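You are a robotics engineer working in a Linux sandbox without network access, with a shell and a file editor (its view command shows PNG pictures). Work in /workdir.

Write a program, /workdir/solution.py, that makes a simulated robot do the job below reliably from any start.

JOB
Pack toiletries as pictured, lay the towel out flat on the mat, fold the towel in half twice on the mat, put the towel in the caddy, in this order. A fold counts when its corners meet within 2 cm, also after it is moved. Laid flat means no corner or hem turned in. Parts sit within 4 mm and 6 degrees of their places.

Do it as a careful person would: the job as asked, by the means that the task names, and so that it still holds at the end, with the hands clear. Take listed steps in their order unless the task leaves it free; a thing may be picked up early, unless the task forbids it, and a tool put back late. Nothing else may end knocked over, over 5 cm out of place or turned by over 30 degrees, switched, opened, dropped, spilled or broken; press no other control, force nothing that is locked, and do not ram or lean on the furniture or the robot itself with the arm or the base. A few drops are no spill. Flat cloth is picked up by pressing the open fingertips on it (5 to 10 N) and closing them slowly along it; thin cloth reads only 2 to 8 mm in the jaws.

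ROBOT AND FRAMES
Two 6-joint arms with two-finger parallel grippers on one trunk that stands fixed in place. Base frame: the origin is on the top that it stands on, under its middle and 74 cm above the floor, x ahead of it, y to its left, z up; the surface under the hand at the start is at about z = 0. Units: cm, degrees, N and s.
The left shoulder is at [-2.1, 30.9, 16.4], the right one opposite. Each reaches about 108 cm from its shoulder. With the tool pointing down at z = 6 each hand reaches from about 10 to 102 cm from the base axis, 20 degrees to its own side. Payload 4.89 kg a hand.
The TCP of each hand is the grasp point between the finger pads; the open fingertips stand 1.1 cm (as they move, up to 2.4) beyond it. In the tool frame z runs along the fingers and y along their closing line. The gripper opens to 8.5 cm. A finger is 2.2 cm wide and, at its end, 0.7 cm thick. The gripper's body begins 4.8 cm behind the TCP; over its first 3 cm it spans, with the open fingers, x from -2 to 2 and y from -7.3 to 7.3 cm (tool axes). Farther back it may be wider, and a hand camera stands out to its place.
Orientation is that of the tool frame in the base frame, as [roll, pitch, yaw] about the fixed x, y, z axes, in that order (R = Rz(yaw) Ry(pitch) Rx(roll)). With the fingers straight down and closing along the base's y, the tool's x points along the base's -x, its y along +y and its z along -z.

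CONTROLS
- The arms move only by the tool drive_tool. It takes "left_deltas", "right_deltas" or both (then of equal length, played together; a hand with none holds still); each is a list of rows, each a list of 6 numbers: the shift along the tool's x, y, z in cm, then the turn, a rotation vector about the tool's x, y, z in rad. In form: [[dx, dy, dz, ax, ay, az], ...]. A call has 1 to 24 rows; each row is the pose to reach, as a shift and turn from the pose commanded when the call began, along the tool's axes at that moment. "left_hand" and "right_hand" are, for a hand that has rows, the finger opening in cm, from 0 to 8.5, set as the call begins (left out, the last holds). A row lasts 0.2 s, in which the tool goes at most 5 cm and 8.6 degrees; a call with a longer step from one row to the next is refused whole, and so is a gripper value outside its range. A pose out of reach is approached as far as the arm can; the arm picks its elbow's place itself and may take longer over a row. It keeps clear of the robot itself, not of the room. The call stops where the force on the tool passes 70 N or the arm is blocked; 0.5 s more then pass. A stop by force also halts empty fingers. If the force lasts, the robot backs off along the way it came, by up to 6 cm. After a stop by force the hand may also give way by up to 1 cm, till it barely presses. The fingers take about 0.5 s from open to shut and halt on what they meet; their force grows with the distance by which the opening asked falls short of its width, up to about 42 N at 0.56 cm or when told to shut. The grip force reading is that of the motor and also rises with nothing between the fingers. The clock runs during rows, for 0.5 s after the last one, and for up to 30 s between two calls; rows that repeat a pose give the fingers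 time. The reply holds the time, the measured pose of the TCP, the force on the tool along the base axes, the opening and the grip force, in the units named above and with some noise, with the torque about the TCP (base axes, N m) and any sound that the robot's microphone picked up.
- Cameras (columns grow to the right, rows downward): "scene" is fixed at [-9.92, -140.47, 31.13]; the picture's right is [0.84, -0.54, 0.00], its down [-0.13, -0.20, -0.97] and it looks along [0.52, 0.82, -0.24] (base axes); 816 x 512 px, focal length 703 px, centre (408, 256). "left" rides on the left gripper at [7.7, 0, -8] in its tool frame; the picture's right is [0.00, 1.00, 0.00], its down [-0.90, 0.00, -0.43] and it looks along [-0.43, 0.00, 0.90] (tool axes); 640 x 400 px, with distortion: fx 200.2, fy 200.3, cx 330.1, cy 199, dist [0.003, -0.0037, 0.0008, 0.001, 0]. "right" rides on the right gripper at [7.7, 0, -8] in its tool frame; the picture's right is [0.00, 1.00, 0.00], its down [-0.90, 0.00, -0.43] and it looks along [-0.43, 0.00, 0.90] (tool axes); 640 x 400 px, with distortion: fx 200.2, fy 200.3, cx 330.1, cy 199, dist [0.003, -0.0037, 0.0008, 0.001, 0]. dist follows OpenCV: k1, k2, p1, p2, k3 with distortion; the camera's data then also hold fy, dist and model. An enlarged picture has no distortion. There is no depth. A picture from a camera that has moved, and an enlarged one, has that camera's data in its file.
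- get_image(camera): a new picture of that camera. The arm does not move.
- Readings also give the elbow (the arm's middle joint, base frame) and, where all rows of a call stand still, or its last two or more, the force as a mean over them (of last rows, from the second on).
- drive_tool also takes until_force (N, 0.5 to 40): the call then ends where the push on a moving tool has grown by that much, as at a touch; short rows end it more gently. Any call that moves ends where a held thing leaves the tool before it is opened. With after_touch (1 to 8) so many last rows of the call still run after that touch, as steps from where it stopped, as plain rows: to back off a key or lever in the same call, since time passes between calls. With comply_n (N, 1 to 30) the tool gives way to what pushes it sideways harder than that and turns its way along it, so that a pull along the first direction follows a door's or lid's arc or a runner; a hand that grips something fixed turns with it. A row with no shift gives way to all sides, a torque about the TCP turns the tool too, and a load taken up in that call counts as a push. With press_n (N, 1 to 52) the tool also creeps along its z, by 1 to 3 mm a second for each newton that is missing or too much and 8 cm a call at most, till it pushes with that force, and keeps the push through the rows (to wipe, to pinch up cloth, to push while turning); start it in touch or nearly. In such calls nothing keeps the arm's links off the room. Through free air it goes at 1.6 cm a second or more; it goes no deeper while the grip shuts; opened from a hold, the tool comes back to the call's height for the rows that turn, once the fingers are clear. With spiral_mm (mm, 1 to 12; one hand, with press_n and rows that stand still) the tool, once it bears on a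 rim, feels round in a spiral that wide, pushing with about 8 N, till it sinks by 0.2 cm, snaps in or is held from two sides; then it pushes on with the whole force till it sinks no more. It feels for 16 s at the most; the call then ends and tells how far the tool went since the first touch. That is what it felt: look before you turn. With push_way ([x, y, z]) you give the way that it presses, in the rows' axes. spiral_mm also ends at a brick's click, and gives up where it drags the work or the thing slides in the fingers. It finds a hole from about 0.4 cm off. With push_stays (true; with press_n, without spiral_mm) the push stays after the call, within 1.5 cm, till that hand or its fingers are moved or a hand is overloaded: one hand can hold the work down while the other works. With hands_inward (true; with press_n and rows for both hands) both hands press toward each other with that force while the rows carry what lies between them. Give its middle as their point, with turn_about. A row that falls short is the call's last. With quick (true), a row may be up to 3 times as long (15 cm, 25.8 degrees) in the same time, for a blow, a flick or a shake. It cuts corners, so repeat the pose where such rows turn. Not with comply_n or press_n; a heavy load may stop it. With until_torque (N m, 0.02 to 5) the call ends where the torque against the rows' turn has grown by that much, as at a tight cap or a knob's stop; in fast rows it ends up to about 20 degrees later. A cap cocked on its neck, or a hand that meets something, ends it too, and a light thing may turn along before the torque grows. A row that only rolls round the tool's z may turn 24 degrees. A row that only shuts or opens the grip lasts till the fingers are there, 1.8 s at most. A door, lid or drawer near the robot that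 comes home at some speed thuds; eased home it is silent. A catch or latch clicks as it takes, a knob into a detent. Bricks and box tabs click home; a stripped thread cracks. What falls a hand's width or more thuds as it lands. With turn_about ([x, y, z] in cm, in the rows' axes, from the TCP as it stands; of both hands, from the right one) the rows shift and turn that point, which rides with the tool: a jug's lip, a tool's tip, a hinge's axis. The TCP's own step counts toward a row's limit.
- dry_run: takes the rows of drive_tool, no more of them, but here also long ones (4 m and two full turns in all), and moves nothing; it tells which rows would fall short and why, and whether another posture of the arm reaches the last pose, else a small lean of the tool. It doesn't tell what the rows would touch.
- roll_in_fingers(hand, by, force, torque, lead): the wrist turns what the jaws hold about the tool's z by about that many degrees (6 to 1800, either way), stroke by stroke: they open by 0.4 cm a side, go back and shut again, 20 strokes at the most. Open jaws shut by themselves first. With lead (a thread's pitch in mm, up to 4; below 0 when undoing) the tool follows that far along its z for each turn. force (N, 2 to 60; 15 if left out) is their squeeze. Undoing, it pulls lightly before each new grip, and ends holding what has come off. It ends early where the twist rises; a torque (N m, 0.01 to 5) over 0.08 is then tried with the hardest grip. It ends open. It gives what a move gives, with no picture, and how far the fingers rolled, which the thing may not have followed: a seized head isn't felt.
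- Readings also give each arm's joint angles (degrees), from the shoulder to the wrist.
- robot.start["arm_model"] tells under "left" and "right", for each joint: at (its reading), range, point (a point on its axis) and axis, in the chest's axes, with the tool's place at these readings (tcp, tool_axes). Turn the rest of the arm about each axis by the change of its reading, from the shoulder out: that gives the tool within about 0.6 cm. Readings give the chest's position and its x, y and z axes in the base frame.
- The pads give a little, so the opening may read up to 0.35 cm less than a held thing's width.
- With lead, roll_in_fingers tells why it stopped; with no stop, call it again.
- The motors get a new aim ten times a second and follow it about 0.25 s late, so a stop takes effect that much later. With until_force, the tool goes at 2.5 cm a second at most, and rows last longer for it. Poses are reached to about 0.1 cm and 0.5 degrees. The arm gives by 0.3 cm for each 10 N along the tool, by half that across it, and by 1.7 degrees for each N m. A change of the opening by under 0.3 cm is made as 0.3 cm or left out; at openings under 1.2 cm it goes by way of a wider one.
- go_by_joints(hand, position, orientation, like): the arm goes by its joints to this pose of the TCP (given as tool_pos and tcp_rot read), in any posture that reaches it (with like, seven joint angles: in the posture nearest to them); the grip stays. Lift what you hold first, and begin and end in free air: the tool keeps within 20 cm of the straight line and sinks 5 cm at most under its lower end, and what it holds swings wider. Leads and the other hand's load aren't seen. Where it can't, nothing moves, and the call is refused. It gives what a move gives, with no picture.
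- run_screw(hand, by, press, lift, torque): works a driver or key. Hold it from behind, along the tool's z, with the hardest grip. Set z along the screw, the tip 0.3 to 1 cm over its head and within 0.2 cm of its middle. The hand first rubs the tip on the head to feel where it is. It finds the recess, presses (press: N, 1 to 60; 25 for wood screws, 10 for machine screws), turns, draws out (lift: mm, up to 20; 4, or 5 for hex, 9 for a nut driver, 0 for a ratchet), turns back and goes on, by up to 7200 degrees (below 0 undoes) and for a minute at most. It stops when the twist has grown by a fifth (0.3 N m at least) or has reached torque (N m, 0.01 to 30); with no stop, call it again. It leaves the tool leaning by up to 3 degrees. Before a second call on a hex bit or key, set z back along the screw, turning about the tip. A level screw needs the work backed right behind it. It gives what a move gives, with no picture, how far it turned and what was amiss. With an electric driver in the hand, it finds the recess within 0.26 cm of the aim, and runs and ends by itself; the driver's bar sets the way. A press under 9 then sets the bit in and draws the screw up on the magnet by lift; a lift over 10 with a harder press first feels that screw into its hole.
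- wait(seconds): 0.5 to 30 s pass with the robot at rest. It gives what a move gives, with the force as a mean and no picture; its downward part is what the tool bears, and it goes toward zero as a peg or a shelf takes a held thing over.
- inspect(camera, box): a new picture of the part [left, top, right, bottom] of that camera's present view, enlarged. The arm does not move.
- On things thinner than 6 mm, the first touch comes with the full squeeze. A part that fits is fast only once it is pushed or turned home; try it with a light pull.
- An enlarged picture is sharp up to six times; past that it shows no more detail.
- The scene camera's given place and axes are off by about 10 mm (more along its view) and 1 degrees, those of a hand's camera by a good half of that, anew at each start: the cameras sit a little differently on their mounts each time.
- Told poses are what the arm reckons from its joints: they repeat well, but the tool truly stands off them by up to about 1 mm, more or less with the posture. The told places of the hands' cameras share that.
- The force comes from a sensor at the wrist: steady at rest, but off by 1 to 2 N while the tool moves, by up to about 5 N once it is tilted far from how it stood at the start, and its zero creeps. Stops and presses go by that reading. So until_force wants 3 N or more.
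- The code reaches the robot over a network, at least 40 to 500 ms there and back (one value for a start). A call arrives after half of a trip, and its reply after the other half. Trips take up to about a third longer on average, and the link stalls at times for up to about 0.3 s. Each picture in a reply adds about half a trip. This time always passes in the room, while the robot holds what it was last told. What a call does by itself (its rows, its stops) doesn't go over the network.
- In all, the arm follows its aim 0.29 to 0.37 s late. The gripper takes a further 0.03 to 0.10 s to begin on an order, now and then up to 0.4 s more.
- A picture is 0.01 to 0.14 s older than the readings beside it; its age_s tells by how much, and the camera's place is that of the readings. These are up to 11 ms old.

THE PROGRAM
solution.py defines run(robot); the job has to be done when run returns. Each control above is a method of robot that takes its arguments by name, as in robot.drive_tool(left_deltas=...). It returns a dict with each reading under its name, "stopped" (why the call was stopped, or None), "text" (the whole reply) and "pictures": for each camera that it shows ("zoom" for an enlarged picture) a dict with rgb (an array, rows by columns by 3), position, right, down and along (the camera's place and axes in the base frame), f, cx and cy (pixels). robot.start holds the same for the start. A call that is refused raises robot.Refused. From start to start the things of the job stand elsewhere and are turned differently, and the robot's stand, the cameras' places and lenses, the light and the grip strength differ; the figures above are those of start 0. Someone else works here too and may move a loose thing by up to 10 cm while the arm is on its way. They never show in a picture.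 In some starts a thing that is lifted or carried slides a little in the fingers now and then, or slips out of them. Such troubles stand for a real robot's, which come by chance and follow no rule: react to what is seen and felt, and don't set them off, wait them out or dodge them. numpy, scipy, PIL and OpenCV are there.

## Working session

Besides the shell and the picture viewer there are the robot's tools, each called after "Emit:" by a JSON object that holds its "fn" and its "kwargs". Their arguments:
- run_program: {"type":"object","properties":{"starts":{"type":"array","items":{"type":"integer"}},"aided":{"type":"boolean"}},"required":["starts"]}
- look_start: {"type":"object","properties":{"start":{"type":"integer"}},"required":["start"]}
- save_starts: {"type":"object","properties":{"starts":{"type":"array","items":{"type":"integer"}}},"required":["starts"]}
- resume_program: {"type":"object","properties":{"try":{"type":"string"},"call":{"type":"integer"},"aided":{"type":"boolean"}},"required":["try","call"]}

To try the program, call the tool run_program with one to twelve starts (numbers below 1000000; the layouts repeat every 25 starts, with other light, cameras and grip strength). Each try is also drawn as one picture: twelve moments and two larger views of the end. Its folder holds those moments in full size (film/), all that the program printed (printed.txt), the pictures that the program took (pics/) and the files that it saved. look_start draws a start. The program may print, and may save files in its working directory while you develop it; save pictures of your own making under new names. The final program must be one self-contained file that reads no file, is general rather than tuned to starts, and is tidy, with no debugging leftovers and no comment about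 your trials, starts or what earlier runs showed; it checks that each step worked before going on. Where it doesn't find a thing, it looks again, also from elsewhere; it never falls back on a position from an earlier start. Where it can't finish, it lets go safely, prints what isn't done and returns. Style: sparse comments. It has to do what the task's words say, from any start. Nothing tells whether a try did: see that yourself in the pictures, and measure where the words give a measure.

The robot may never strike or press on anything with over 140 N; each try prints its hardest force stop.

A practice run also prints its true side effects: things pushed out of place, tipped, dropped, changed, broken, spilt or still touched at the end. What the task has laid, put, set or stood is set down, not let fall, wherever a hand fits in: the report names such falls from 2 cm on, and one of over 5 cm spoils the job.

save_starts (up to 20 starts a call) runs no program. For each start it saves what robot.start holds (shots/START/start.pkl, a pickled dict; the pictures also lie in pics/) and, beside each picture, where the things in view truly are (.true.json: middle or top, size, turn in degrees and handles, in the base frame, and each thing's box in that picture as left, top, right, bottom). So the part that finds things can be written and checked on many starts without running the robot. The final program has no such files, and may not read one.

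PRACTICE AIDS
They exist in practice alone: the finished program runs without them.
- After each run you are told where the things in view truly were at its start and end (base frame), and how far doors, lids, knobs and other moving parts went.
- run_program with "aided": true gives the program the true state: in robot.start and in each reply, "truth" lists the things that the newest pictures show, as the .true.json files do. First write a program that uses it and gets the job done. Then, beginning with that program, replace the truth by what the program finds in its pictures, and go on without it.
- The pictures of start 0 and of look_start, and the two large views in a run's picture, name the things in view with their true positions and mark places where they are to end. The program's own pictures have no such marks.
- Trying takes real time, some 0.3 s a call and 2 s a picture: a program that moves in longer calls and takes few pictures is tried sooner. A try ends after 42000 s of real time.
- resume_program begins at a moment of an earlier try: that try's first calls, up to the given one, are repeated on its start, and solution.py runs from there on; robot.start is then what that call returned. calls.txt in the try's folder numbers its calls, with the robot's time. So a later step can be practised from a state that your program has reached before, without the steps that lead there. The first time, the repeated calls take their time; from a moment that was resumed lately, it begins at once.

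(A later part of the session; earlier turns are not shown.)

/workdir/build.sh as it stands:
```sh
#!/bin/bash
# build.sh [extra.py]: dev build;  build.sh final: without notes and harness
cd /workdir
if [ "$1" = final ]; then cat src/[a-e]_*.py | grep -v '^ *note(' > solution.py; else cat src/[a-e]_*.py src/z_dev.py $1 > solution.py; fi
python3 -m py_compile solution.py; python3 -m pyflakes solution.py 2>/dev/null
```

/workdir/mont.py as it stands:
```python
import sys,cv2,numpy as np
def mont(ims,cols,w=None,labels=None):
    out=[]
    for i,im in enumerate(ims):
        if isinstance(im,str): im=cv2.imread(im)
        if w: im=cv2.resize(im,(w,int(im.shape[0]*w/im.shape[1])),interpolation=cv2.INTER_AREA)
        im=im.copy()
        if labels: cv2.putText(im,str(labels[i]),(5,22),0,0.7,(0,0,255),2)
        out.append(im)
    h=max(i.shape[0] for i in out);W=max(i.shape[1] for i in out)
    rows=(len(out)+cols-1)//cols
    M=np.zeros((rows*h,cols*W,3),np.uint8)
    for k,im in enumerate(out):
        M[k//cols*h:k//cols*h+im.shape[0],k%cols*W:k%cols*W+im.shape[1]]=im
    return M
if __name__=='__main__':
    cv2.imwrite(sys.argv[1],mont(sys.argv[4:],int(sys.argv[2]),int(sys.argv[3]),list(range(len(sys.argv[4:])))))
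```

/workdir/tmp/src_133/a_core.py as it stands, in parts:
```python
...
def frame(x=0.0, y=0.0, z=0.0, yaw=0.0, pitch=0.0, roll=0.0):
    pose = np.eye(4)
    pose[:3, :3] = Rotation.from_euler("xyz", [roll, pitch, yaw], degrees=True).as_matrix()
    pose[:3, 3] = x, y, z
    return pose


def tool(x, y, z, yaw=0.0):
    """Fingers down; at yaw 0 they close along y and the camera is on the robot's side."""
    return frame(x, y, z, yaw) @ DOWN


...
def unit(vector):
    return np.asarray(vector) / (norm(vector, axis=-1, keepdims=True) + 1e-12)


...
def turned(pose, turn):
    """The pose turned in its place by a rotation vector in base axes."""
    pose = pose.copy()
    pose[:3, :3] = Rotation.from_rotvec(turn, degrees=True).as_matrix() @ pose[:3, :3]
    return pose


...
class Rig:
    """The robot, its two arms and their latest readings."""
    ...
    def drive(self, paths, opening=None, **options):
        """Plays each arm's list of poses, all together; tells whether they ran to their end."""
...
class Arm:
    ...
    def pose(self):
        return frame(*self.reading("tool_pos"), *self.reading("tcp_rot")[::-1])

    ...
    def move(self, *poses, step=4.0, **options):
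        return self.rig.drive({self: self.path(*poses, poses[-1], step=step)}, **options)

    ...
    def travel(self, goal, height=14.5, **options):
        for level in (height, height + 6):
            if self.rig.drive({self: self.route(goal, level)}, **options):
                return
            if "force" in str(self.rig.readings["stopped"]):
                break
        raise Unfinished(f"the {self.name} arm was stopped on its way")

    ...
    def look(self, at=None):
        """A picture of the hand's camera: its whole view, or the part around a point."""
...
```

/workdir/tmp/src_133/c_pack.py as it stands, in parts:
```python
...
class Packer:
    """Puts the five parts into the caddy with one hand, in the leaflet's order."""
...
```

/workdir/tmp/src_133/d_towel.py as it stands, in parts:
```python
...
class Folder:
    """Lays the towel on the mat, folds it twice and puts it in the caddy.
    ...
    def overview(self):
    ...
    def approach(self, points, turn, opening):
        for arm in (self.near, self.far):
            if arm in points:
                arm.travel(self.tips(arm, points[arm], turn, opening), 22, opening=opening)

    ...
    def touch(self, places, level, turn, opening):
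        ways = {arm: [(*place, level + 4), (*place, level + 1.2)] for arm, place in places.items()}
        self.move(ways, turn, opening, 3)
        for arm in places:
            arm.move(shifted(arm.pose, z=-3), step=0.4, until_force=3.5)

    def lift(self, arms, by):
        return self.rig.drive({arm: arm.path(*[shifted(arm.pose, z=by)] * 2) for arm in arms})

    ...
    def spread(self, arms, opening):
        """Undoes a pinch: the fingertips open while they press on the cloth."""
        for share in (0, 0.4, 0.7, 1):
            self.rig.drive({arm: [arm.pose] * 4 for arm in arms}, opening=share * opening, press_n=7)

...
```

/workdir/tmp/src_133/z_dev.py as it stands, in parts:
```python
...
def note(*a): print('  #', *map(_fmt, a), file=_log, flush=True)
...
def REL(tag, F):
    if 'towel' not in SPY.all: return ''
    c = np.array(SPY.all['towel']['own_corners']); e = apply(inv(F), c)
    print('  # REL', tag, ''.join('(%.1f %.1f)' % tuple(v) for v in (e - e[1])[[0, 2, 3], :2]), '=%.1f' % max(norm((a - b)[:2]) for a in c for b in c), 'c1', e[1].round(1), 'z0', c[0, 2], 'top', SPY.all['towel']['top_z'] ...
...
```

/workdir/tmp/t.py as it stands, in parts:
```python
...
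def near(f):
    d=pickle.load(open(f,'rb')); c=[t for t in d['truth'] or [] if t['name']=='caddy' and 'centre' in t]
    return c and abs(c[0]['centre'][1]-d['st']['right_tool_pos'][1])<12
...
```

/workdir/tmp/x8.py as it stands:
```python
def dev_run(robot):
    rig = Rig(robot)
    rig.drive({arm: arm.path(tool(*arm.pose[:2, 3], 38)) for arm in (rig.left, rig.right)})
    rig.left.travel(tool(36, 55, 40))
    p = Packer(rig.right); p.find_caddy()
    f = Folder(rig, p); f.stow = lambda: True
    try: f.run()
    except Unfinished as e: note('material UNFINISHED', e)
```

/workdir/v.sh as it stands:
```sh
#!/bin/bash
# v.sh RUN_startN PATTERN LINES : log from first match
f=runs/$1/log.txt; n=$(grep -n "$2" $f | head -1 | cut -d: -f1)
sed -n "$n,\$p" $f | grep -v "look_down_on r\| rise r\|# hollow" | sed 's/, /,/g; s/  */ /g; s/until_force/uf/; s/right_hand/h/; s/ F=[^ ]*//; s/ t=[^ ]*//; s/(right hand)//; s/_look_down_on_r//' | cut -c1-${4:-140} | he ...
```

View /workdir/tmp/m.jpg

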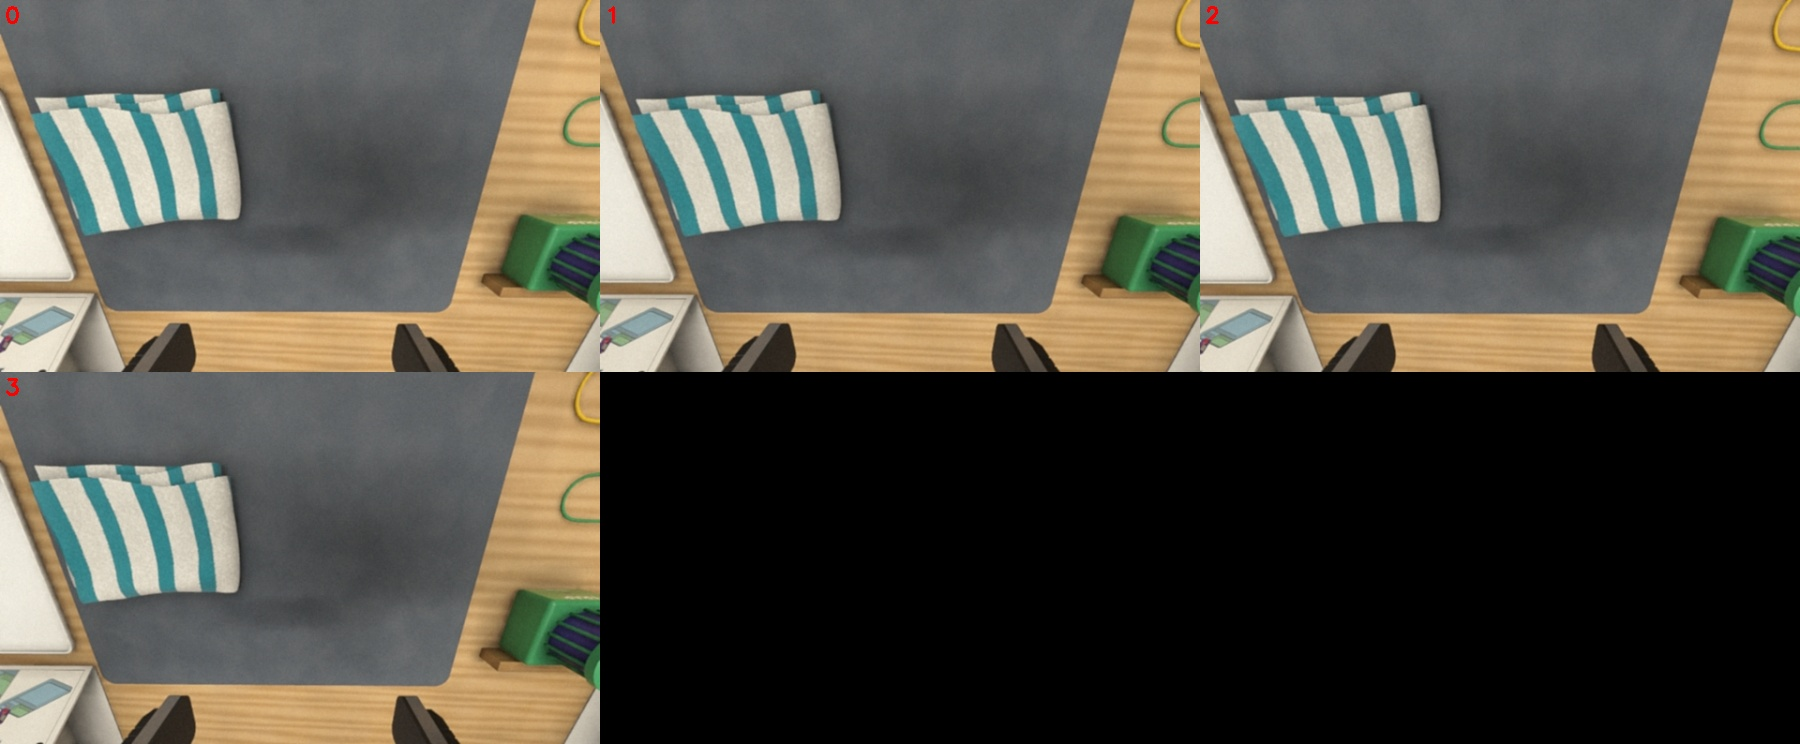

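```bash
cd /workdir && cat > tmp/q0.py <<'EOF'
def setup(robot):
    rig = Rig(robot)
    p = Packer(rig.right); f = Folder(rig, p)
    f.near, f.far = (rig.right, rig.left) if abs(rig.right.pose[1, 3]) < abs(rig.left.pose[1, 3]) else (rig.left, rig.right)
    f.mat = frame(f.near.pose[0, 3] - 3, f.near.pose[1, 3] - 4)
    return rig, f
EOF
cat > tmp/q1.py <<'EOF'
def dev_run(robot):
    rig, f = setup(robot); arm = f.near
    t = f.overview(); note('STAGE twice', f.near.name, t.ends, t.corners, REL('before', t.base))
    for bite in (6,):
        g = np.array([0.5, -6.5])
        f.approach({arm: (*g, 7)}, 0, bite)
        f.touch({arm: g}, 1.8, 0, bite)
        rig.drive({arm: [arm.pose] * 2}, opening=0, press_n=7)
        f.lift([arm], 0.6); arm.look(); REL('pinched', t.base)
        f.move({arm: [(*g + (0, 1), 6)]}, 0, 0); arm.look(); REL('lifted', t.base)
        h = g + (-1.6, 1)
        f.move({arm: [(*h + (0, 1), 6), (*h, 2.0)]}, 0, 0, 1); arm.look(); REL('lowered', t.base)
        f.spread([arm], bite); f.lift([arm], 5)
        t = f.overview(); note('STAGE twice', t.ends, t.corners, t.base, REL('after', t.base))
EOF
cat tmp/q0.py tmp/q1.py > tmp/q.py; ./build.sh tmp/q.py
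```

```text
(no output)
```

Emit:
{"fn": "resume_program", "kwargs": {"try": "133_start616", "call": 200, "aided": true}}

```text
start 616: the program ran to its end; ended at 434 s after 21 calls; force stops 0; side effects: none; picture: runs/135_start616/film.png
truly, at the start (base frame, cm): caddy middle [36.0, -41.6, 1.6], turned -90.0 degrees; soap dish middle [31.5, -18.5, 1.3], turned -90.0 degrees; pink soap middle [40.0, -18.5, 1.6], turned -85.0 degrees; travel shampoo middle [46.0, -26.6, 5.1], turned 0.0 degrees; soap dish lid middle [48.3, -18.5, 1.5], turned -90.0 degrees; shampoo cap middle [35.0, -26.6, 1.3], turned 90.0 degrees; towel middle [38.4, 29.2, 0.4], its own corners [[26.7, 53.2, 0.3], [22.6, 9.3, 0.4], [50.0, 5.8, 0.4], [53.2, 49.7, 0.9]], 100% lying open; mat top [38.5, 17.0, 0.2], turned -90.0 degrees; caddy top [31.3, -41.6, 0.4], turned -90.0 degrees; caddy leaflet middle [64.6, -32.0, 13.3], turned -90.0 degrees; white toiletry tray middle [40.0, -21.0, 0.6], turned -90.0 degrees
truly, at the end (base frame, cm): caddy middle [36.0, -41.6, 1.6], turned -90.0 degrees; soap dish middle [48.8, -37.9, 1.3], turned -90.0 degrees; travel shampoo middle [48.7, -47.5, 5.1], turned -90.0 degrees; soap dish lid middle [48.8, -37.9, 2.6], turned -90.0 degrees; shampoo cap middle [48.7, -47.5, 9.5], turned 89.0 degrees; towel middle [34.7, 3.5, 1.4], its own corners [[29.8, -7.4, 1.9], [28.6, -6.5, 0.4], [28.1, -7.1, 1.3], [31.0, -8.1, 1.3]], 27% lying open; mat top [38.5, 17.0, 0.2], turned -90.0 degrees; caddy top [31.3, -41.6, 0.4], turned -90.0 degrees; caddy leaflet middle [64.6, -32.0, 13.3], turned -90.0 degrees; white toiletry tray middle [40.0, -21.0, 0.6], turned -90.0 degrees; mosquito trap middle [47.0, 54.5, 6.8], turned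 -90.0 degrees
```

```bash
cd /workdir && grep -v "^      = [^t]\|= travel\|^w0" runs/135_start616/log.txt | sed 's/ r=\[[^]]*\]//' | cut -c1-170; python3 mont.py tmp/m.jpg 3 560 $(ls runs/135_start616/pics/*zoom.png | tail -4)
```

```text
1 park r t=399.2 p=[40.09, -45.1, 27.95] F=[1.1, 0.4, 0.4] o=4.76 g=0.1   
      = towel [[31.0, -8.5, 2.2], [29.9, -7.5, 0.5], [29.4, -8.1, 1.4], [32.1, -9.3, 1.4]] 3.4 0.27
2 overview l t=400.7 p=[41.44, 21.2, 27.99] F=[0.9, -0.6, 0.3] o=8.52 g=0.1 {'left_hand': 8.5}  
  # REL before (1.0 -1.1)(-0.6 -0.6)(2.0 -2.0) =3.0 c1 [-7.5 -9.1  0.5] z0 2.2 top 3.4
  # STAGE twice left [13.59 15.87] [[ -6.79  10.64] [ -7.84  -9.22] [  7.84 -11.64] [  6.79  10.22]] 
4 approach l t=404.3 p=[37.7, -4.12, 8.62] F=[0.6, 0.1, -0.3] o=6.01 g=0.0 {'left_hand': 6.0}  
5 touch l t=405.6 p=[37.68, -4.21, 4.74] F=[-0.2, -0.4, -0.1] o=6.01 g=0.2 {'left_hand': 6.0}  
6 touch l t=407.4 p=[37.73, -4.23, 3.49] F=[0.5, -0.8, 2.7] o=6.04 g=0.1 {'until_force': 3.5} STOP row 6 (left hand): touch 
      = towel [[31.2, -8.5, 2.3], [29.9, -7.5, 0.5], [29.4, -8.1, 1.4], [32.2, -9.2, 1.4]] 3.4 0.27
7 dev_run l t=410.6 p=[37.7, -4.24, 3.67] F=[1.0, -0.2, 7.6] o=1.6 g=33.7 {'press_n': 7, 'left_hand': 0.0}  
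      = towel [[32.7, -8.3, 2.3], [31.4, -8.3, 0.7], [30.9, -9.2, 1.2], [33.7, -8.8, 0.9]] 4.7 0.23
8 lift l t=411.8 p=[37.66, -4.19, 4.05] F=[0.4, -0.1, 1.6] o=1.56 g=32.6   
      = towel [[32.4, -8.0, 2.5], [31.3, -8.3, 0.7], [30.9, -9.1, 1.2], [33.4, -8.5, 1.0]] 5.0 0.23
  # REL pinched (1.1 0.2)(-0.5 -0.8)(2.1 -0.4) =2.6 c1 [ -6.2 -10.    0.7] z0 2.5 top 5.0
10 dev_run l t=413.3 p=[37.6, -3.23, 8.34] F=[0.2, 0.2, -1.3] o=1.56 g=32.4   
      = towel [[32.2, -6.8, 6.6], [31.0, -7.0, 4.3], [30.6, -7.7, 4.9], [33.0, -7.1, 4.8]] 9.2 0.21
  # REL lifted (1.1 0.1)(-0.6 -0.7)(1.9 -0.3) =2.5 c1 [-6.3 -8.7  4.3] z0 6.6 top 9.3
12 dev_run l t=415.8 p=[35.98, -3.29, 4.41] F=[0.2, -0.2, 2.1] o=1.56 g=32.0   
      = towel [[30.5, -6.8, 2.8], [29.6, -7.3, 0.6], [29.1, -8.0, 1.3], [31.5, -7.4, 1.1]] 5.4 0.22
  # REL lowered (0.9 0.4)(-0.6 -0.7)(1.9 -0.3) =2.5 c1 [-7.8 -8.9  0.6] z0 2.8 top 5.4
14 spread l t=417.6 p=[35.99, -3.31, 4.1] F=[-0.1, -0.8, 3.2] o=1.52 g=30.7 {'press_n': 7, 'left_hand': 0.0}  
      = towel [[30.5, -6.9, 2.6], [29.7, -7.5, 0.6], [29.1, -8.2, 1.2], [31.7, -7.6, 1.2]] 5.2 0.22
15 spread l t=423.8 p=[35.99, -3.29, 4.01] F=[0.3, 0.1, 2.6] o=2.27 g=4.0 {'press_n': 7, 'left_hand': 2.4}  
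      = towel [[30.6, -7.4, 2.4], [29.5, -7.6, 0.4], [29.1, -8.4, 0.8], [31.8, -8.0, 1.2]] 4.8 0.23
16 spread l t=425.5 p=[35.98, -3.31, 3.68] F=[0.3, -0.6, 2.5] o=4.2 g=0.3 {'press_n': 7, 'left_hand': 4.2}  
      = towel [[30.2, -7.9, 1.9], [28.9, -7.1, 0.4], [28.4, -7.8, 1.3], [31.6, -8.4, 1.2]] 4.2 0.25
17 spread l t=427.2 p=[36.0, -3.28, 3.19] F=[-0.3, -0.7, 4.2] o=6.01 g=0.9 {'press_n': 7, 'left_hand': 6.0}  
      = towel [[29.9, -7.4, 2.0], [28.6, -6.5, 0.4], [28.1, -7.1, 1.4], [31.1, -8.1, 1.2]] 3.4 0.26
18 lift l t=428.6 p=[35.97, -3.27, 8.04] F=[-0.4, -0.2, -0.1] o=6.01 g=0.0   
19 park r t=430.1 p=[39.98, -44.97, 27.95] F=[0.7, 0.9, 0.4] o=4.76 g=0.2   
20 overview l t=433.4 p=[41.31, 21.2, 28.11] F=[-0.3, -0.4, 0.6] o=8.48 g=0.0 {'left_hand': 8.5}  
  # REL after (1.1 -1.0)(-0.5 -0.6)(2.3 -1.8) =3.1 c1 [-7.2 -9.4  0.4] z0 1.9 top 3.4
  # STAGE twice [13.89 14.85] [[ -6.94  10.25] [ -7.41  -9.62] [  7.41 -10.54] [  6.94   9.91]] [35.    3.47  0.    4.45] 
```

View /workdir/tmp/m.jpg

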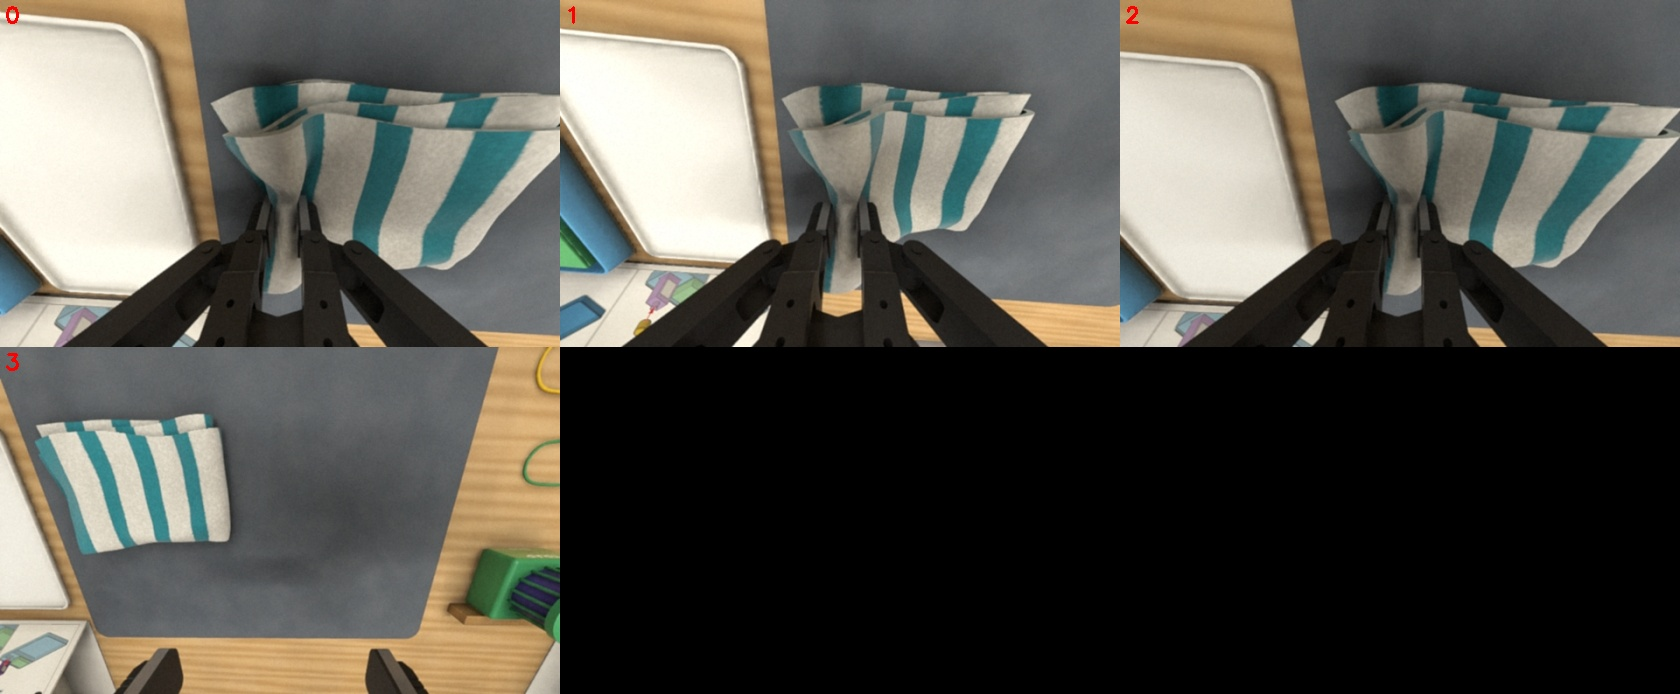

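```bash
cd /workdir && cat > tmp/q1.py <<'EOF'
def dev_run(robot):
    rig, f = setup(robot); arm = f.near
    t = f.overview(); note('STAGE twice', f.near.name, t.ends, t.corners, REL('before', t.base))
    g = np.array([0.5, -6.5])
    f.approach({arm: (*g, 7)}, 0, 3)
    for bite in (3, 3.6, 4.2, 4.8):
        f.touch({arm: g}, 1.8, 0, bite)
        rig.drive({arm: [arm.pose] * 2}, opening=0, press_n=7)
        f.lift([arm], 0.6); REL(f'pinched {bite} {arm.opening}', t.base)
        f.move({arm: [(*g + (0, .5), 5)]}, 0, 0); arm.look(); REL(f'lifted {arm.opening} {SPY.all["towel"]["own_corners"]}', t.base)
        f.move({arm: [(*g, 2.0)]}, 0, 0, 1)
        f.spread([arm], bite); f.lift([arm], 3); REL('spread', t.base)
EOF
cat tmp/q0.py tmp/q1.py > tmp/q.py; ./build.sh tmp/q.py
```

```text
(no output)
```

Emit:
{"fn": "resume_program", "kwargs": {"try": "133_start616", "call": 200, "aided": true}}

```text
start 616: the program ran to its end; ended at 486 s after 52 calls; force stops 0; side effects: none; picture: runs/136_start616/film.png
truly, at the start (base frame, cm): caddy middle [36.0, -41.6, 1.6], turned -90.0 degrees; soap dish middle [31.5, -18.5, 1.3], turned -90.0 degrees; pink soap middle [40.0, -18.5, 1.6], turned -85.0 degrees; travel shampoo middle [46.0, -26.6, 5.1], turned 0.0 degrees; soap dish lid middle [48.3, -18.5, 1.5], turned -90.0 degrees; shampoo cap middle [35.0, -26.6, 1.3], turned 90.0 degrees; towel middle [38.4, 29.2, 0.4], its own corners [[26.7, 53.2, 0.3], [22.6, 9.3, 0.4], [50.0, 5.8, 0.4], [53.2, 49.7, 0.9]], 100% lying open; mat top [38.5, 17.0, 0.2], turned -90.0 degrees; caddy top [31.3, -41.6, 0.4], turned -90.0 degrees; caddy leaflet middle [64.6, -32.0, 13.3], turned -90.0 degrees; white toiletry tray middle [40.0,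 -21.0, 0.6], turned -90.0 degrees
truly, at the end (base frame, cm): caddy middle [36.0, -41.6, 1.6], turned -90.0 degrees; soap dish middle [48.8, -37.9, 1.3], turned -90.0 degrees; travel shampoo middle [48.7, -47.5, 5.1], turned -90.0 degrees; soap dish lid middle [48.8, -37.9, 2.6], turned -90.0 degrees; shampoo cap middle [48.7, -47.5, 9.5], turned 89.0 degrees; towel middle [36.7, 0.7, 1.5], its own corners [[32.5, -9.3, 2.0], [30.3, -9.6, 0.4], [30.1, -8.8, 1.2], [35.0, -9.7, 1.2]], 26% lying open; mat top [38.5, 17.0, 0.2], turned -90.0 degrees; caddy top [31.3, -41.6, 0.4], turned -90.0 degrees; white toiletry tray middle [40.0, -21.0, 0.6], turned -90.0 degrees; caddy leaflet middle [64.6, -32.0, 13.3], turned -90.0 degrees
```

```bash
cd /workdir && grep "#\|Error" runs/136_start616/log.txt | cut -c1-200; python3 mont.py tmp/m.jpg 4 440 $(ls runs/136_start616/pics/*zoom.png | tail -4)
```

```text
  # REL before (1.0 -1.1)(-0.6 -0.6)(2.0 -2.0) =3.0 c1 [-7.5 -9.1  0.5] z0 2.2 top 3.4
  # STAGE twice left [13.59 15.87] [[ -6.79  10.64] [ -7.84  -9.22] [  7.84 -11.64] [  6.79  10.22]] 
  # REL pinched 3 0.44 (2.7 -1.1)(-0.6 -0.7)(2.5 -1.6) =3.3 c1 [-7.1 -9.3  0.5] z0 4.4 top 4.4
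  # REL lifted 0.44 [[32.8, -8.6, 4.1], [30.4, -7.8, 0.5], [29.9, -8.5, 1.4], [34.3, -9.1, 1.3]] (2.3 -1.0)(-0.6 -0.7)(3.8 -1.6) =4.4 c1 [-7.  -9.5  0.5] z0 4.1 top 6.7
  # REL spread (2.4 -1.6)(-0.5 -0.6)(3.4 -2.0) =4.1 c1 [-7.3 -9.4  0.5] z0 1.7 top 3.6
  # REL pinched 3.6 0.52 (4.1 -1.6)(-0.6 -0.7)(3.6 -1.6) =4.7 c1 [-7.2 -9.4  0.5] z0 3.0 top 3.8
  # REL lifted 0.48 [[33.7, -8.3, 4.2], [30.2, -7.9, 0.5], [29.7, -8.5, 1.4], [34.9, -9.0, 1.5]] (3.5 -0.7)(-0.6 -0.6)(4.6 -1.5) =5.2 c1 [-7.3 -9.5  0.5] z0 4.2 top 6.8
  # REL spread (3.2 -1.6)(-0.5 -0.7)(4.1 -1.9) =4.7 c1 [-7.5 -9.5  0.5] z0 1.7 top 3.4
  # REL pinched 4.2 1.04 (4.1 -0.8)(-0.4 -0.7)(4.7 -0.9) =5.1 c1 [ -6.8 -10.4   0.5] z0 2.0 top 4.7
  # REL lifted 1.04 [[33.3, -8.1, 5.0], [30.6, -9.0, 0.5], [31.0, -8.7, 1.3], [34.7, -7.2, 1.5]] (2.8 0.7)(0.4 0.3)(4.2 1.4) =4.5 c1 [ -7.  -10.7   0.5] z0 5.0 top 7.8
  # REL spread (3.0 -0.8)(0.4 -0.1)(5.0 -1.2) =5.2 c1 [ -7.6 -10.7   0.5] z0 1.4 top 4.3
  # REL pinched 4.8 1.27 (3.3 0.9)(0.5 0.2)(5.0 0.5) =5.0 c1 [ -7.3 -11.1   0.5] z0 3.0 top 5.3
  # REL lifted 1.23 [[33.1, -7.7, 6.3], [31.5, -9.6, 0.4], [30.6, -8.2, 2.5], [34.6, -6.9, 2.1]] (1.8 1.8)(-0.8 1.5)(3.3 2.4) =4.2 c1 [ -6.1 -11.3   0.4] z0 6.3 top 8.2
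  # REL spread (2.2 0.1)(-0.1 0.8)(4.7 -0.5) =5.0 c1 [ -7.3 -11.2   0.4] z0 2.0 top 4.3
```

View /workdir/tmp/m.jpg

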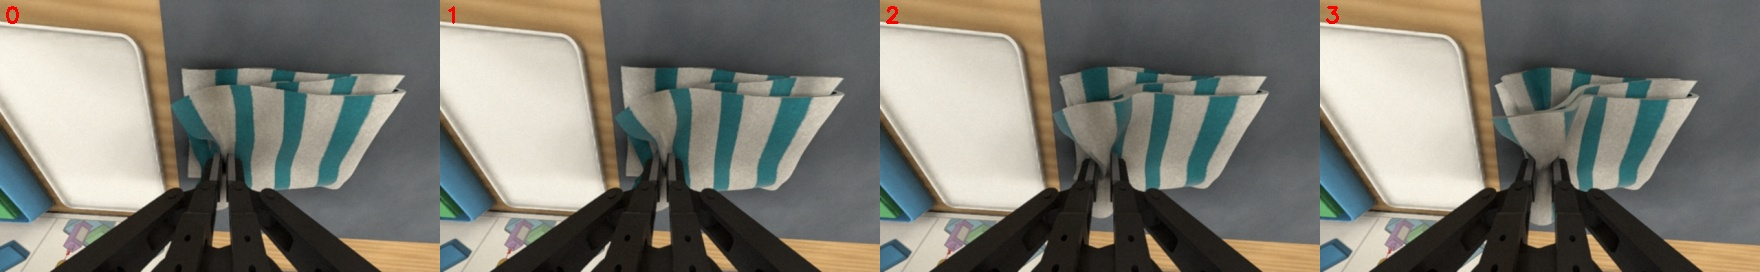

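```bash
cd /workdir && ./build.sh tmp/x8.py
```

```text
(no output)
```

Emit:
{"fn": "resume_program", "kwargs": {"try": "133_start616", "call": 171, "aided": true}}

```text
start 616: the program ran to its end; ended at 430 s after 46 calls; force stops 0; side effects: none; picture: runs/137_start616/film.png
truly, at the start (base frame, cm): caddy middle [36.0, -41.6, 1.6], turned -90.0 degrees; soap dish middle [31.5, -18.5, 1.3], turned -90.0 degrees; pink soap middle [40.0, -18.5, 1.6], turned -85.0 degrees; travel shampoo middle [46.0, -26.6, 5.1], turned 0.0 degrees; soap dish lid middle [48.3, -18.5, 1.5], turned -90.0 degrees; shampoo cap middle [35.0, -26.6, 1.3], turned 90.0 degrees; towel middle [38.4, 29.2, 0.4], its own corners [[26.7, 53.2, 0.3], [22.6, 9.3, 0.4], [50.0, 5.8, 0.4], [53.2, 49.7, 0.9]], 100% lying open; mat top [38.5, 17.0, 0.2], turned -90.0 degrees; caddy top [31.3, -41.6, 0.4], turned -90.0 degrees; caddy leaflet middle [64.6, -32.0, 13.3], turned -90.0 degrees; white toiletry tray middle [40.0, -21.0, 0.6], turned -90.0 degrees
truly, at the end (base frame, cm): caddy middle [36.0, -41.6, 1.6], turned -90.0 degrees; soap dish middle [48.8, -37.9, 1.3], turned -90.0 degrees; pink soap middle [48.8, -37.9, 2.0], turned -91.0 degrees; travel shampoo middle [48.7, -47.5, 5.1], turned -90.0 degrees; soap dish lid middle [48.8, -37.9, 2.6], turned -90.0 degrees; shampoo cap middle [48.7, -47.5, 9.5], turned 89.0 degrees; towel middle [35.8, 9.7, 1.4], its own corners [[29.9, -0.8, 2.2], [29.9, -0.3, 0.4], [29.3, -0.9, 1.2], [30.0, -1.5, 1.5]], 27% lying open; mat top [38.5, 17.0, 0.2], turned -90.0 degrees; caddy top [31.3, -41.6, 0.4], turned -90.0 degrees; caddy leaflet middle [64.6, -32.0, 13.3], turned -90.0 degrees; white toiletry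 tray middle [40.0, -21.0, 0.6], turned -90.0 degrees; mosquito trap middle [47.0, 54.5, 6.8], turned -90.0 degrees
```

```bash
cd /workdir && ./v.sh 137_start616 "STAGE once" 80 | grep -v "^ = [^t]\|= travel\|^w0"; python3 mont.py tmp/m.jpg 3 560 $(ls runs/137_start616/pics/*zoom.png | tail -6)
```

```text
 # STAGE once
24 approach l p=[36.69,36.44,7.76] r=[-179.9,-0.2,179.4] o=6.04 g=0.0 {'left_hand': 6.0} 
 # closely [-6.67 22.82] [0.12 0.09]
26 touch l p=[36.45,36.72,3.91] r=[-179.9,-0.2,179.9] o=6.04 g=0.1 {'left_hand': 6.0} 
27 touch l p=[36.44,36.71,2.71] r=[-179.8,-0.2,179.9] o=6.04 g=0.0 {'uf': 3.5} STOP row 6 (left hand): touch 
28 pinch l p=[36.51,36.66,3.16] r=[-179.8,-0.1,-179.9] o=0.92 g=36.5 {'press_n': 7,'left_hand': 0.0} 
 = towel [[33.4,41.9,0.4],[29.9,-0.3,0.5],[29.4,-0.9,1.5],[32.2,41.2,1.3]] 3.4 0.48
29 lift l p=[36.45,36.67,3.58] r=[-179.9,-0.2,-179.9] o=0.92 g=37.0 
 = towel [[33.2,41.9,0.4],[29.9,-0.3,0.5],[29.4,-0.9,1.5],[32.2,41.2,1.7]] 3.8 0.48
30 bring_over l p=[36.22,8.32,7.47] r=[180.0,0.3,179.7] o=0.88 g=36.9 
 = towel [[33.0,13.4,4.1],[29.9,-0.3,0.5],[29.4,-0.9,1.5],[31.9,12.8,5.5]] 7.7 0.27
 # WIDTH [6.84 9.77] -1.22
32 bring_over l p=[36.39,9.29,7.52] r=[179.9,-0.2,179.8] o=0.88 g=36.7 
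 = towel [[33.2,14.4,4.1],[29.9,-0.3,0.5],[29.4,-0.9,1.5],[32.0,13.8,5.6]] 7.8 0.27
 # WIDTH [ 6.92 10.84] -0.66
34 bring_over l p=[36.36,9.8,7.56] r=[-179.7,-0.1,179.5] o=0.88 g=37.4 
 = towel [[33.2,14.9,4.1],[29.9,-0.3,0.5],[29.4,-0.9,1.5],[32.0,14.3,5.6]] 7.8 0.27
 # WIDTH [ 6.85 11.45] -0.56
36 bring_over l p=[36.42,10.26,7.49] r=[179.7,0.1,179.7] o=0.88 g=37.0 
 = towel [[33.2,15.4,4.0],[29.9,-0.3,0.5],[29.4,-0.9,1.5],[32.0,14.8,5.5]] 7.7 0.27
 # WIDTH [ 6.85 11.96] -0.29
38 bring_over l p=[36.45,10.58,7.49] r=[-179.9,0.0,179.8] o=0.88 g=36.6 
 = towel [[33.2,15.7,4.0],[29.9,-0.3,0.5],[29.4,-0.9,1.5],[32.1,15.1,5.5]] 7.7 0.27
39 let_go l p=[36.45,10.58,7.49] r=[-179.9,0.0,179.8] o=4.8 g=0.0 {'left_hand': 4.8,'h': 4.8} 
39 let_go r p=[40.0,-45.04,28.01] r=[179.7,0.1,179.9] o=4.84 g=0.0 {'left_hand': 4.8,'h': 4.8} 
 = towel [[30.5,13.5,2.9],[29.9,-0.3,0.5],[29.4,-0.9,1.5],[30.2,11.6,3.9]] 4.5 0.27
40 lift l p=[36.41,10.61,11.46] r=[-179.9,0.0,179.8] o=4.8 g=0.0 
40 lift r p=[39.98,-45.01,32.01] r=[179.7,0.0,179.9] o=4.84 g=0.1 
41 rake l p=[36.26,15.34,10.28] r=[180.0,0.1,89.7] o=2.48 g=0.2 {'left_hand': 2.5} 
42 rake l p=[36.21,1.36,7.92] r=[180.0,0.1,89.8] o=2.48 g=0.0 {'left_hand': 2.5} 
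 = towel [[29.9,-0.8,2.3],[29.9,-0.3,0.4],[29.3,-0.9,1.2],[30.0,-1.5,1.5]] 3.3 0.27
43 rake l p=[36.2,1.38,10.33] r=[179.9,0.1,89.8] o=2.48 g=0.0 
44 park r p=[40.0,-45.05,28.03] r=[179.7,0.1,179.9] o=4.84 g=0.2 
45 overview l p=[41.45,20.97,28.01] r=[180.0,0.1,179.7] o=8.52 g=0.1 {'left_hand': 8.5} 
 # jog 0.00
 # sides [13.98 13.81] [21.36 20.41] None [-2.39 -7.63 0. 3.82]
 # STAGE twice 0.70
```

View /workdir/tmp/m.jpg

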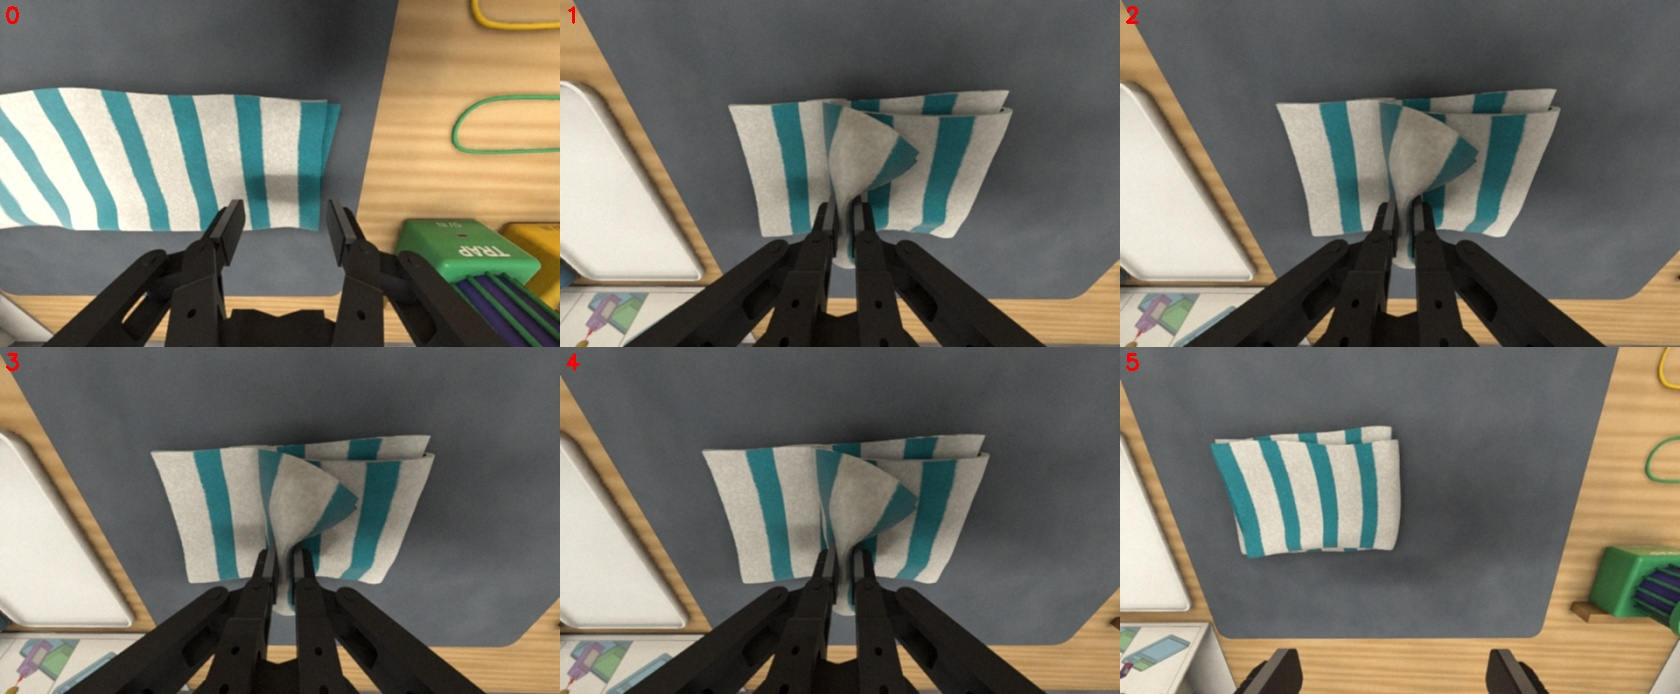

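```bash
cd /workdir && cat > tmp/q2.py <<'EOF'
class _T: pass
def dev_run(robot):
    rig, f = setup(robot); f.near, f.far = arm, eye = rig.left, rig.right
    f.towel = _T(); f.towel.base = frame(29.9, -0.3, 0, 0) @ frame(-0.35, -1.3)
    note('hand', arm.pose)
    eye.travel(turned(tool(52, -16, 14, 120), 45 * unit([np.sin(np.radians(120)), -np.cos(np.radians(120)), 0])), 20, opening=8.5)
    arm.look(); eye.look((36, 10, 2))
    for left, z in [(17, 8), (15.5, 3), (13, 2.9), (11, 2.85), (9, 2.8), (6.5, 3.8), (3, 4), (3, 8)]:
        f.move({arm: [(6.7, left, z)]}, 90, 2.5, 0.9 if z < 8 else 4); eye.look((36, 10, 2))
EOF
cat tmp/q0.py tmp/q2.py > tmp/q.py; ./build.sh tmp/q.py
```

```text
(no output)
```

Emit:
{"fn": "resume_program", "kwargs": {"try": "133_start616", "call": 187, "aided": true}}

```text
start 616: the program ran to its end; ended at 384 s after 19 calls; force stops 0; side effects: none; picture: runs/138_start616/film.png
truly, at the start (base frame, cm): caddy middle [36.0, -41.6, 1.6], turned -90.0 degrees; soap dish middle [31.5, -18.5, 1.3], turned -90.0 degrees; pink soap middle [40.0, -18.5, 1.6], turned -85.0 degrees; travel shampoo middle [46.0, -26.6, 5.1], turned 0.0 degrees; soap dish lid middle [48.3, -18.5, 1.5], turned -90.0 degrees; shampoo cap middle [35.0, -26.6, 1.3], turned 90.0 degrees; towel middle [38.4, 29.2, 0.4], its own corners [[26.7, 53.2, 0.3], [22.6, 9.3, 0.4], [50.0, 5.8, 0.4], [53.2, 49.7, 0.9]], 100% lying open; mat top [38.5, 17.0, 0.2], turned -90.0 degrees; caddy top [31.3, -41.6, 0.4], turned -90.0 degrees; caddy leaflet middle [64.6, -32.0, 13.3], turned -90.0 degrees; white toiletry tray middle [40.0, -21.0, 0.6], turned -90.0 degrees
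truly, at the end (base frame, cm): caddy middle [36.0, -41.6, 1.6], turned -90.0 degrees; soap dish middle [48.8, -37.9, 1.3], turned -90.0 degrees; travel shampoo middle [48.7, -47.5, 5.1], turned -90.0 degrees; soap dish lid middle [48.8, -37.9, 2.6], turned -90.0 degrees; towel middle [36.1, 3.4, 1.6], its own corners [[30.2, 5.5, 2.8], [29.4, -7.1, 0.5], [28.8, -7.7, 1.5], [30.2, 1.1, 5.0]], 26% lying open; mat top [38.5, 17.0, 0.2], turned -90.0 degrees; caddy top [31.3, -41.6, 0.4], turned -90.0 degrees; white toiletry tray middle [40.0, -21.0, 0.6], turned -90.0 degrees; caddy leaflet middle [64.6, -32.0, 13.3], turned -90.0 degrees
```

```bash
cd /workdir && grep -v "^      = [^t]\|= travel\|^w0" runs/138_start616/log.txt | sed 's/ r=\[[^]]*\]//' | cut -c1-130; python3 mont.py tmp/m.jpg 4 480 $(ls runs/138_start616/pics/*zoom.png | tail -10)
```

```text
  # hand [36.24 10.92 11.57 -0.1 ]
1 dev_run r t=367.8 p=[52.01, -16.03, 13.99] F=[-0.2, -1.6, 1.8] o=8.52 g=0.0 {'right_hand': 8.5}  
      = towel [[31.0, 15.4, 3.1], [29.8, -0.2, 0.5], [29.2, -0.8, 1.5], [30.3, 13.1, 3.6]] 4.3 0.27
4 dev_run l t=371.6 p=[36.22, 15.41, 10.26] F=[0.7, -0.1, 0.0] o=2.52 g=0.1 {'left_hand': 2.5}  
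6 dev_run l t=373.9 p=[36.29, 13.84, 5.3] F=[0.5, -0.1, 0.9] o=2.52 g=0.0 {'left_hand': 2.5}  
8 dev_run l t=375.6 p=[36.21, 11.41, 5.2] F=[0.2, 1.2, 0.6] o=2.52 g=0.0 {'left_hand': 2.5}  
      = towel [[31.1, 13.0, 3.1], [29.5, -2.3, 0.5], [28.9, -2.9, 1.5], [30.4, 10.9, 3.6]] 4.3 0.26
10 dev_run l t=377.3 p=[36.28, 9.38, 5.14] F=[0.3, 0.2, 1.2] o=2.52 g=0.0 {'left_hand': 2.5}  
      = towel [[31.1, 11.0, 3.1], [29.4, -4.3, 0.5], [28.9, -4.8, 1.5], [30.5, 8.9, 3.6]] 4.3 0.26
12 dev_run l t=379.0 p=[36.22, 7.39, 5.1] F=[0.6, 1.0, 0.7] o=2.52 g=0.1 {'left_hand': 2.5}  
      = towel [[31.1, 9.1, 3.1], [29.4, -6.3, 0.5], [28.9, -6.8, 1.5], [30.5, 6.9, 3.7]] 4.3 0.26
14 dev_run l t=380.8 p=[36.21, 4.92, 6.08] F=[0.4, -0.1, -0.1] o=2.52 g=0.0 {'left_hand': 2.5}  
      = towel [[30.9, 7.6, 2.8], [29.4, -7.1, 0.5], [28.8, -7.7, 1.5], [30.4, 4.8, 3.8]] 4.5 0.26
16 dev_run l t=382.6 p=[36.29, 1.46, 6.26] F=[0.1, 0.5, -0.4] o=2.52 g=0.1 {'left_hand': 2.5}  
      = towel [[30.2, 5.5, 2.8], [29.4, -7.1, 0.5], [28.8, -7.7, 1.5], [30.6, 1.7, 4.7]] 5.5 0.26
18 dev_run l t=384.2 p=[36.24, 1.38, 10.27] F=[0.0, 0.2, -0.2] o=2.52 g=0.0 {'left_hand': 2.5}  
      = towel [[30.2, 5.5, 2.8], [29.4, -7.1, 0.5], [28.8, -7.7, 1.5], [30.2, 1.1, 5.0]] 5.0 0.26
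```

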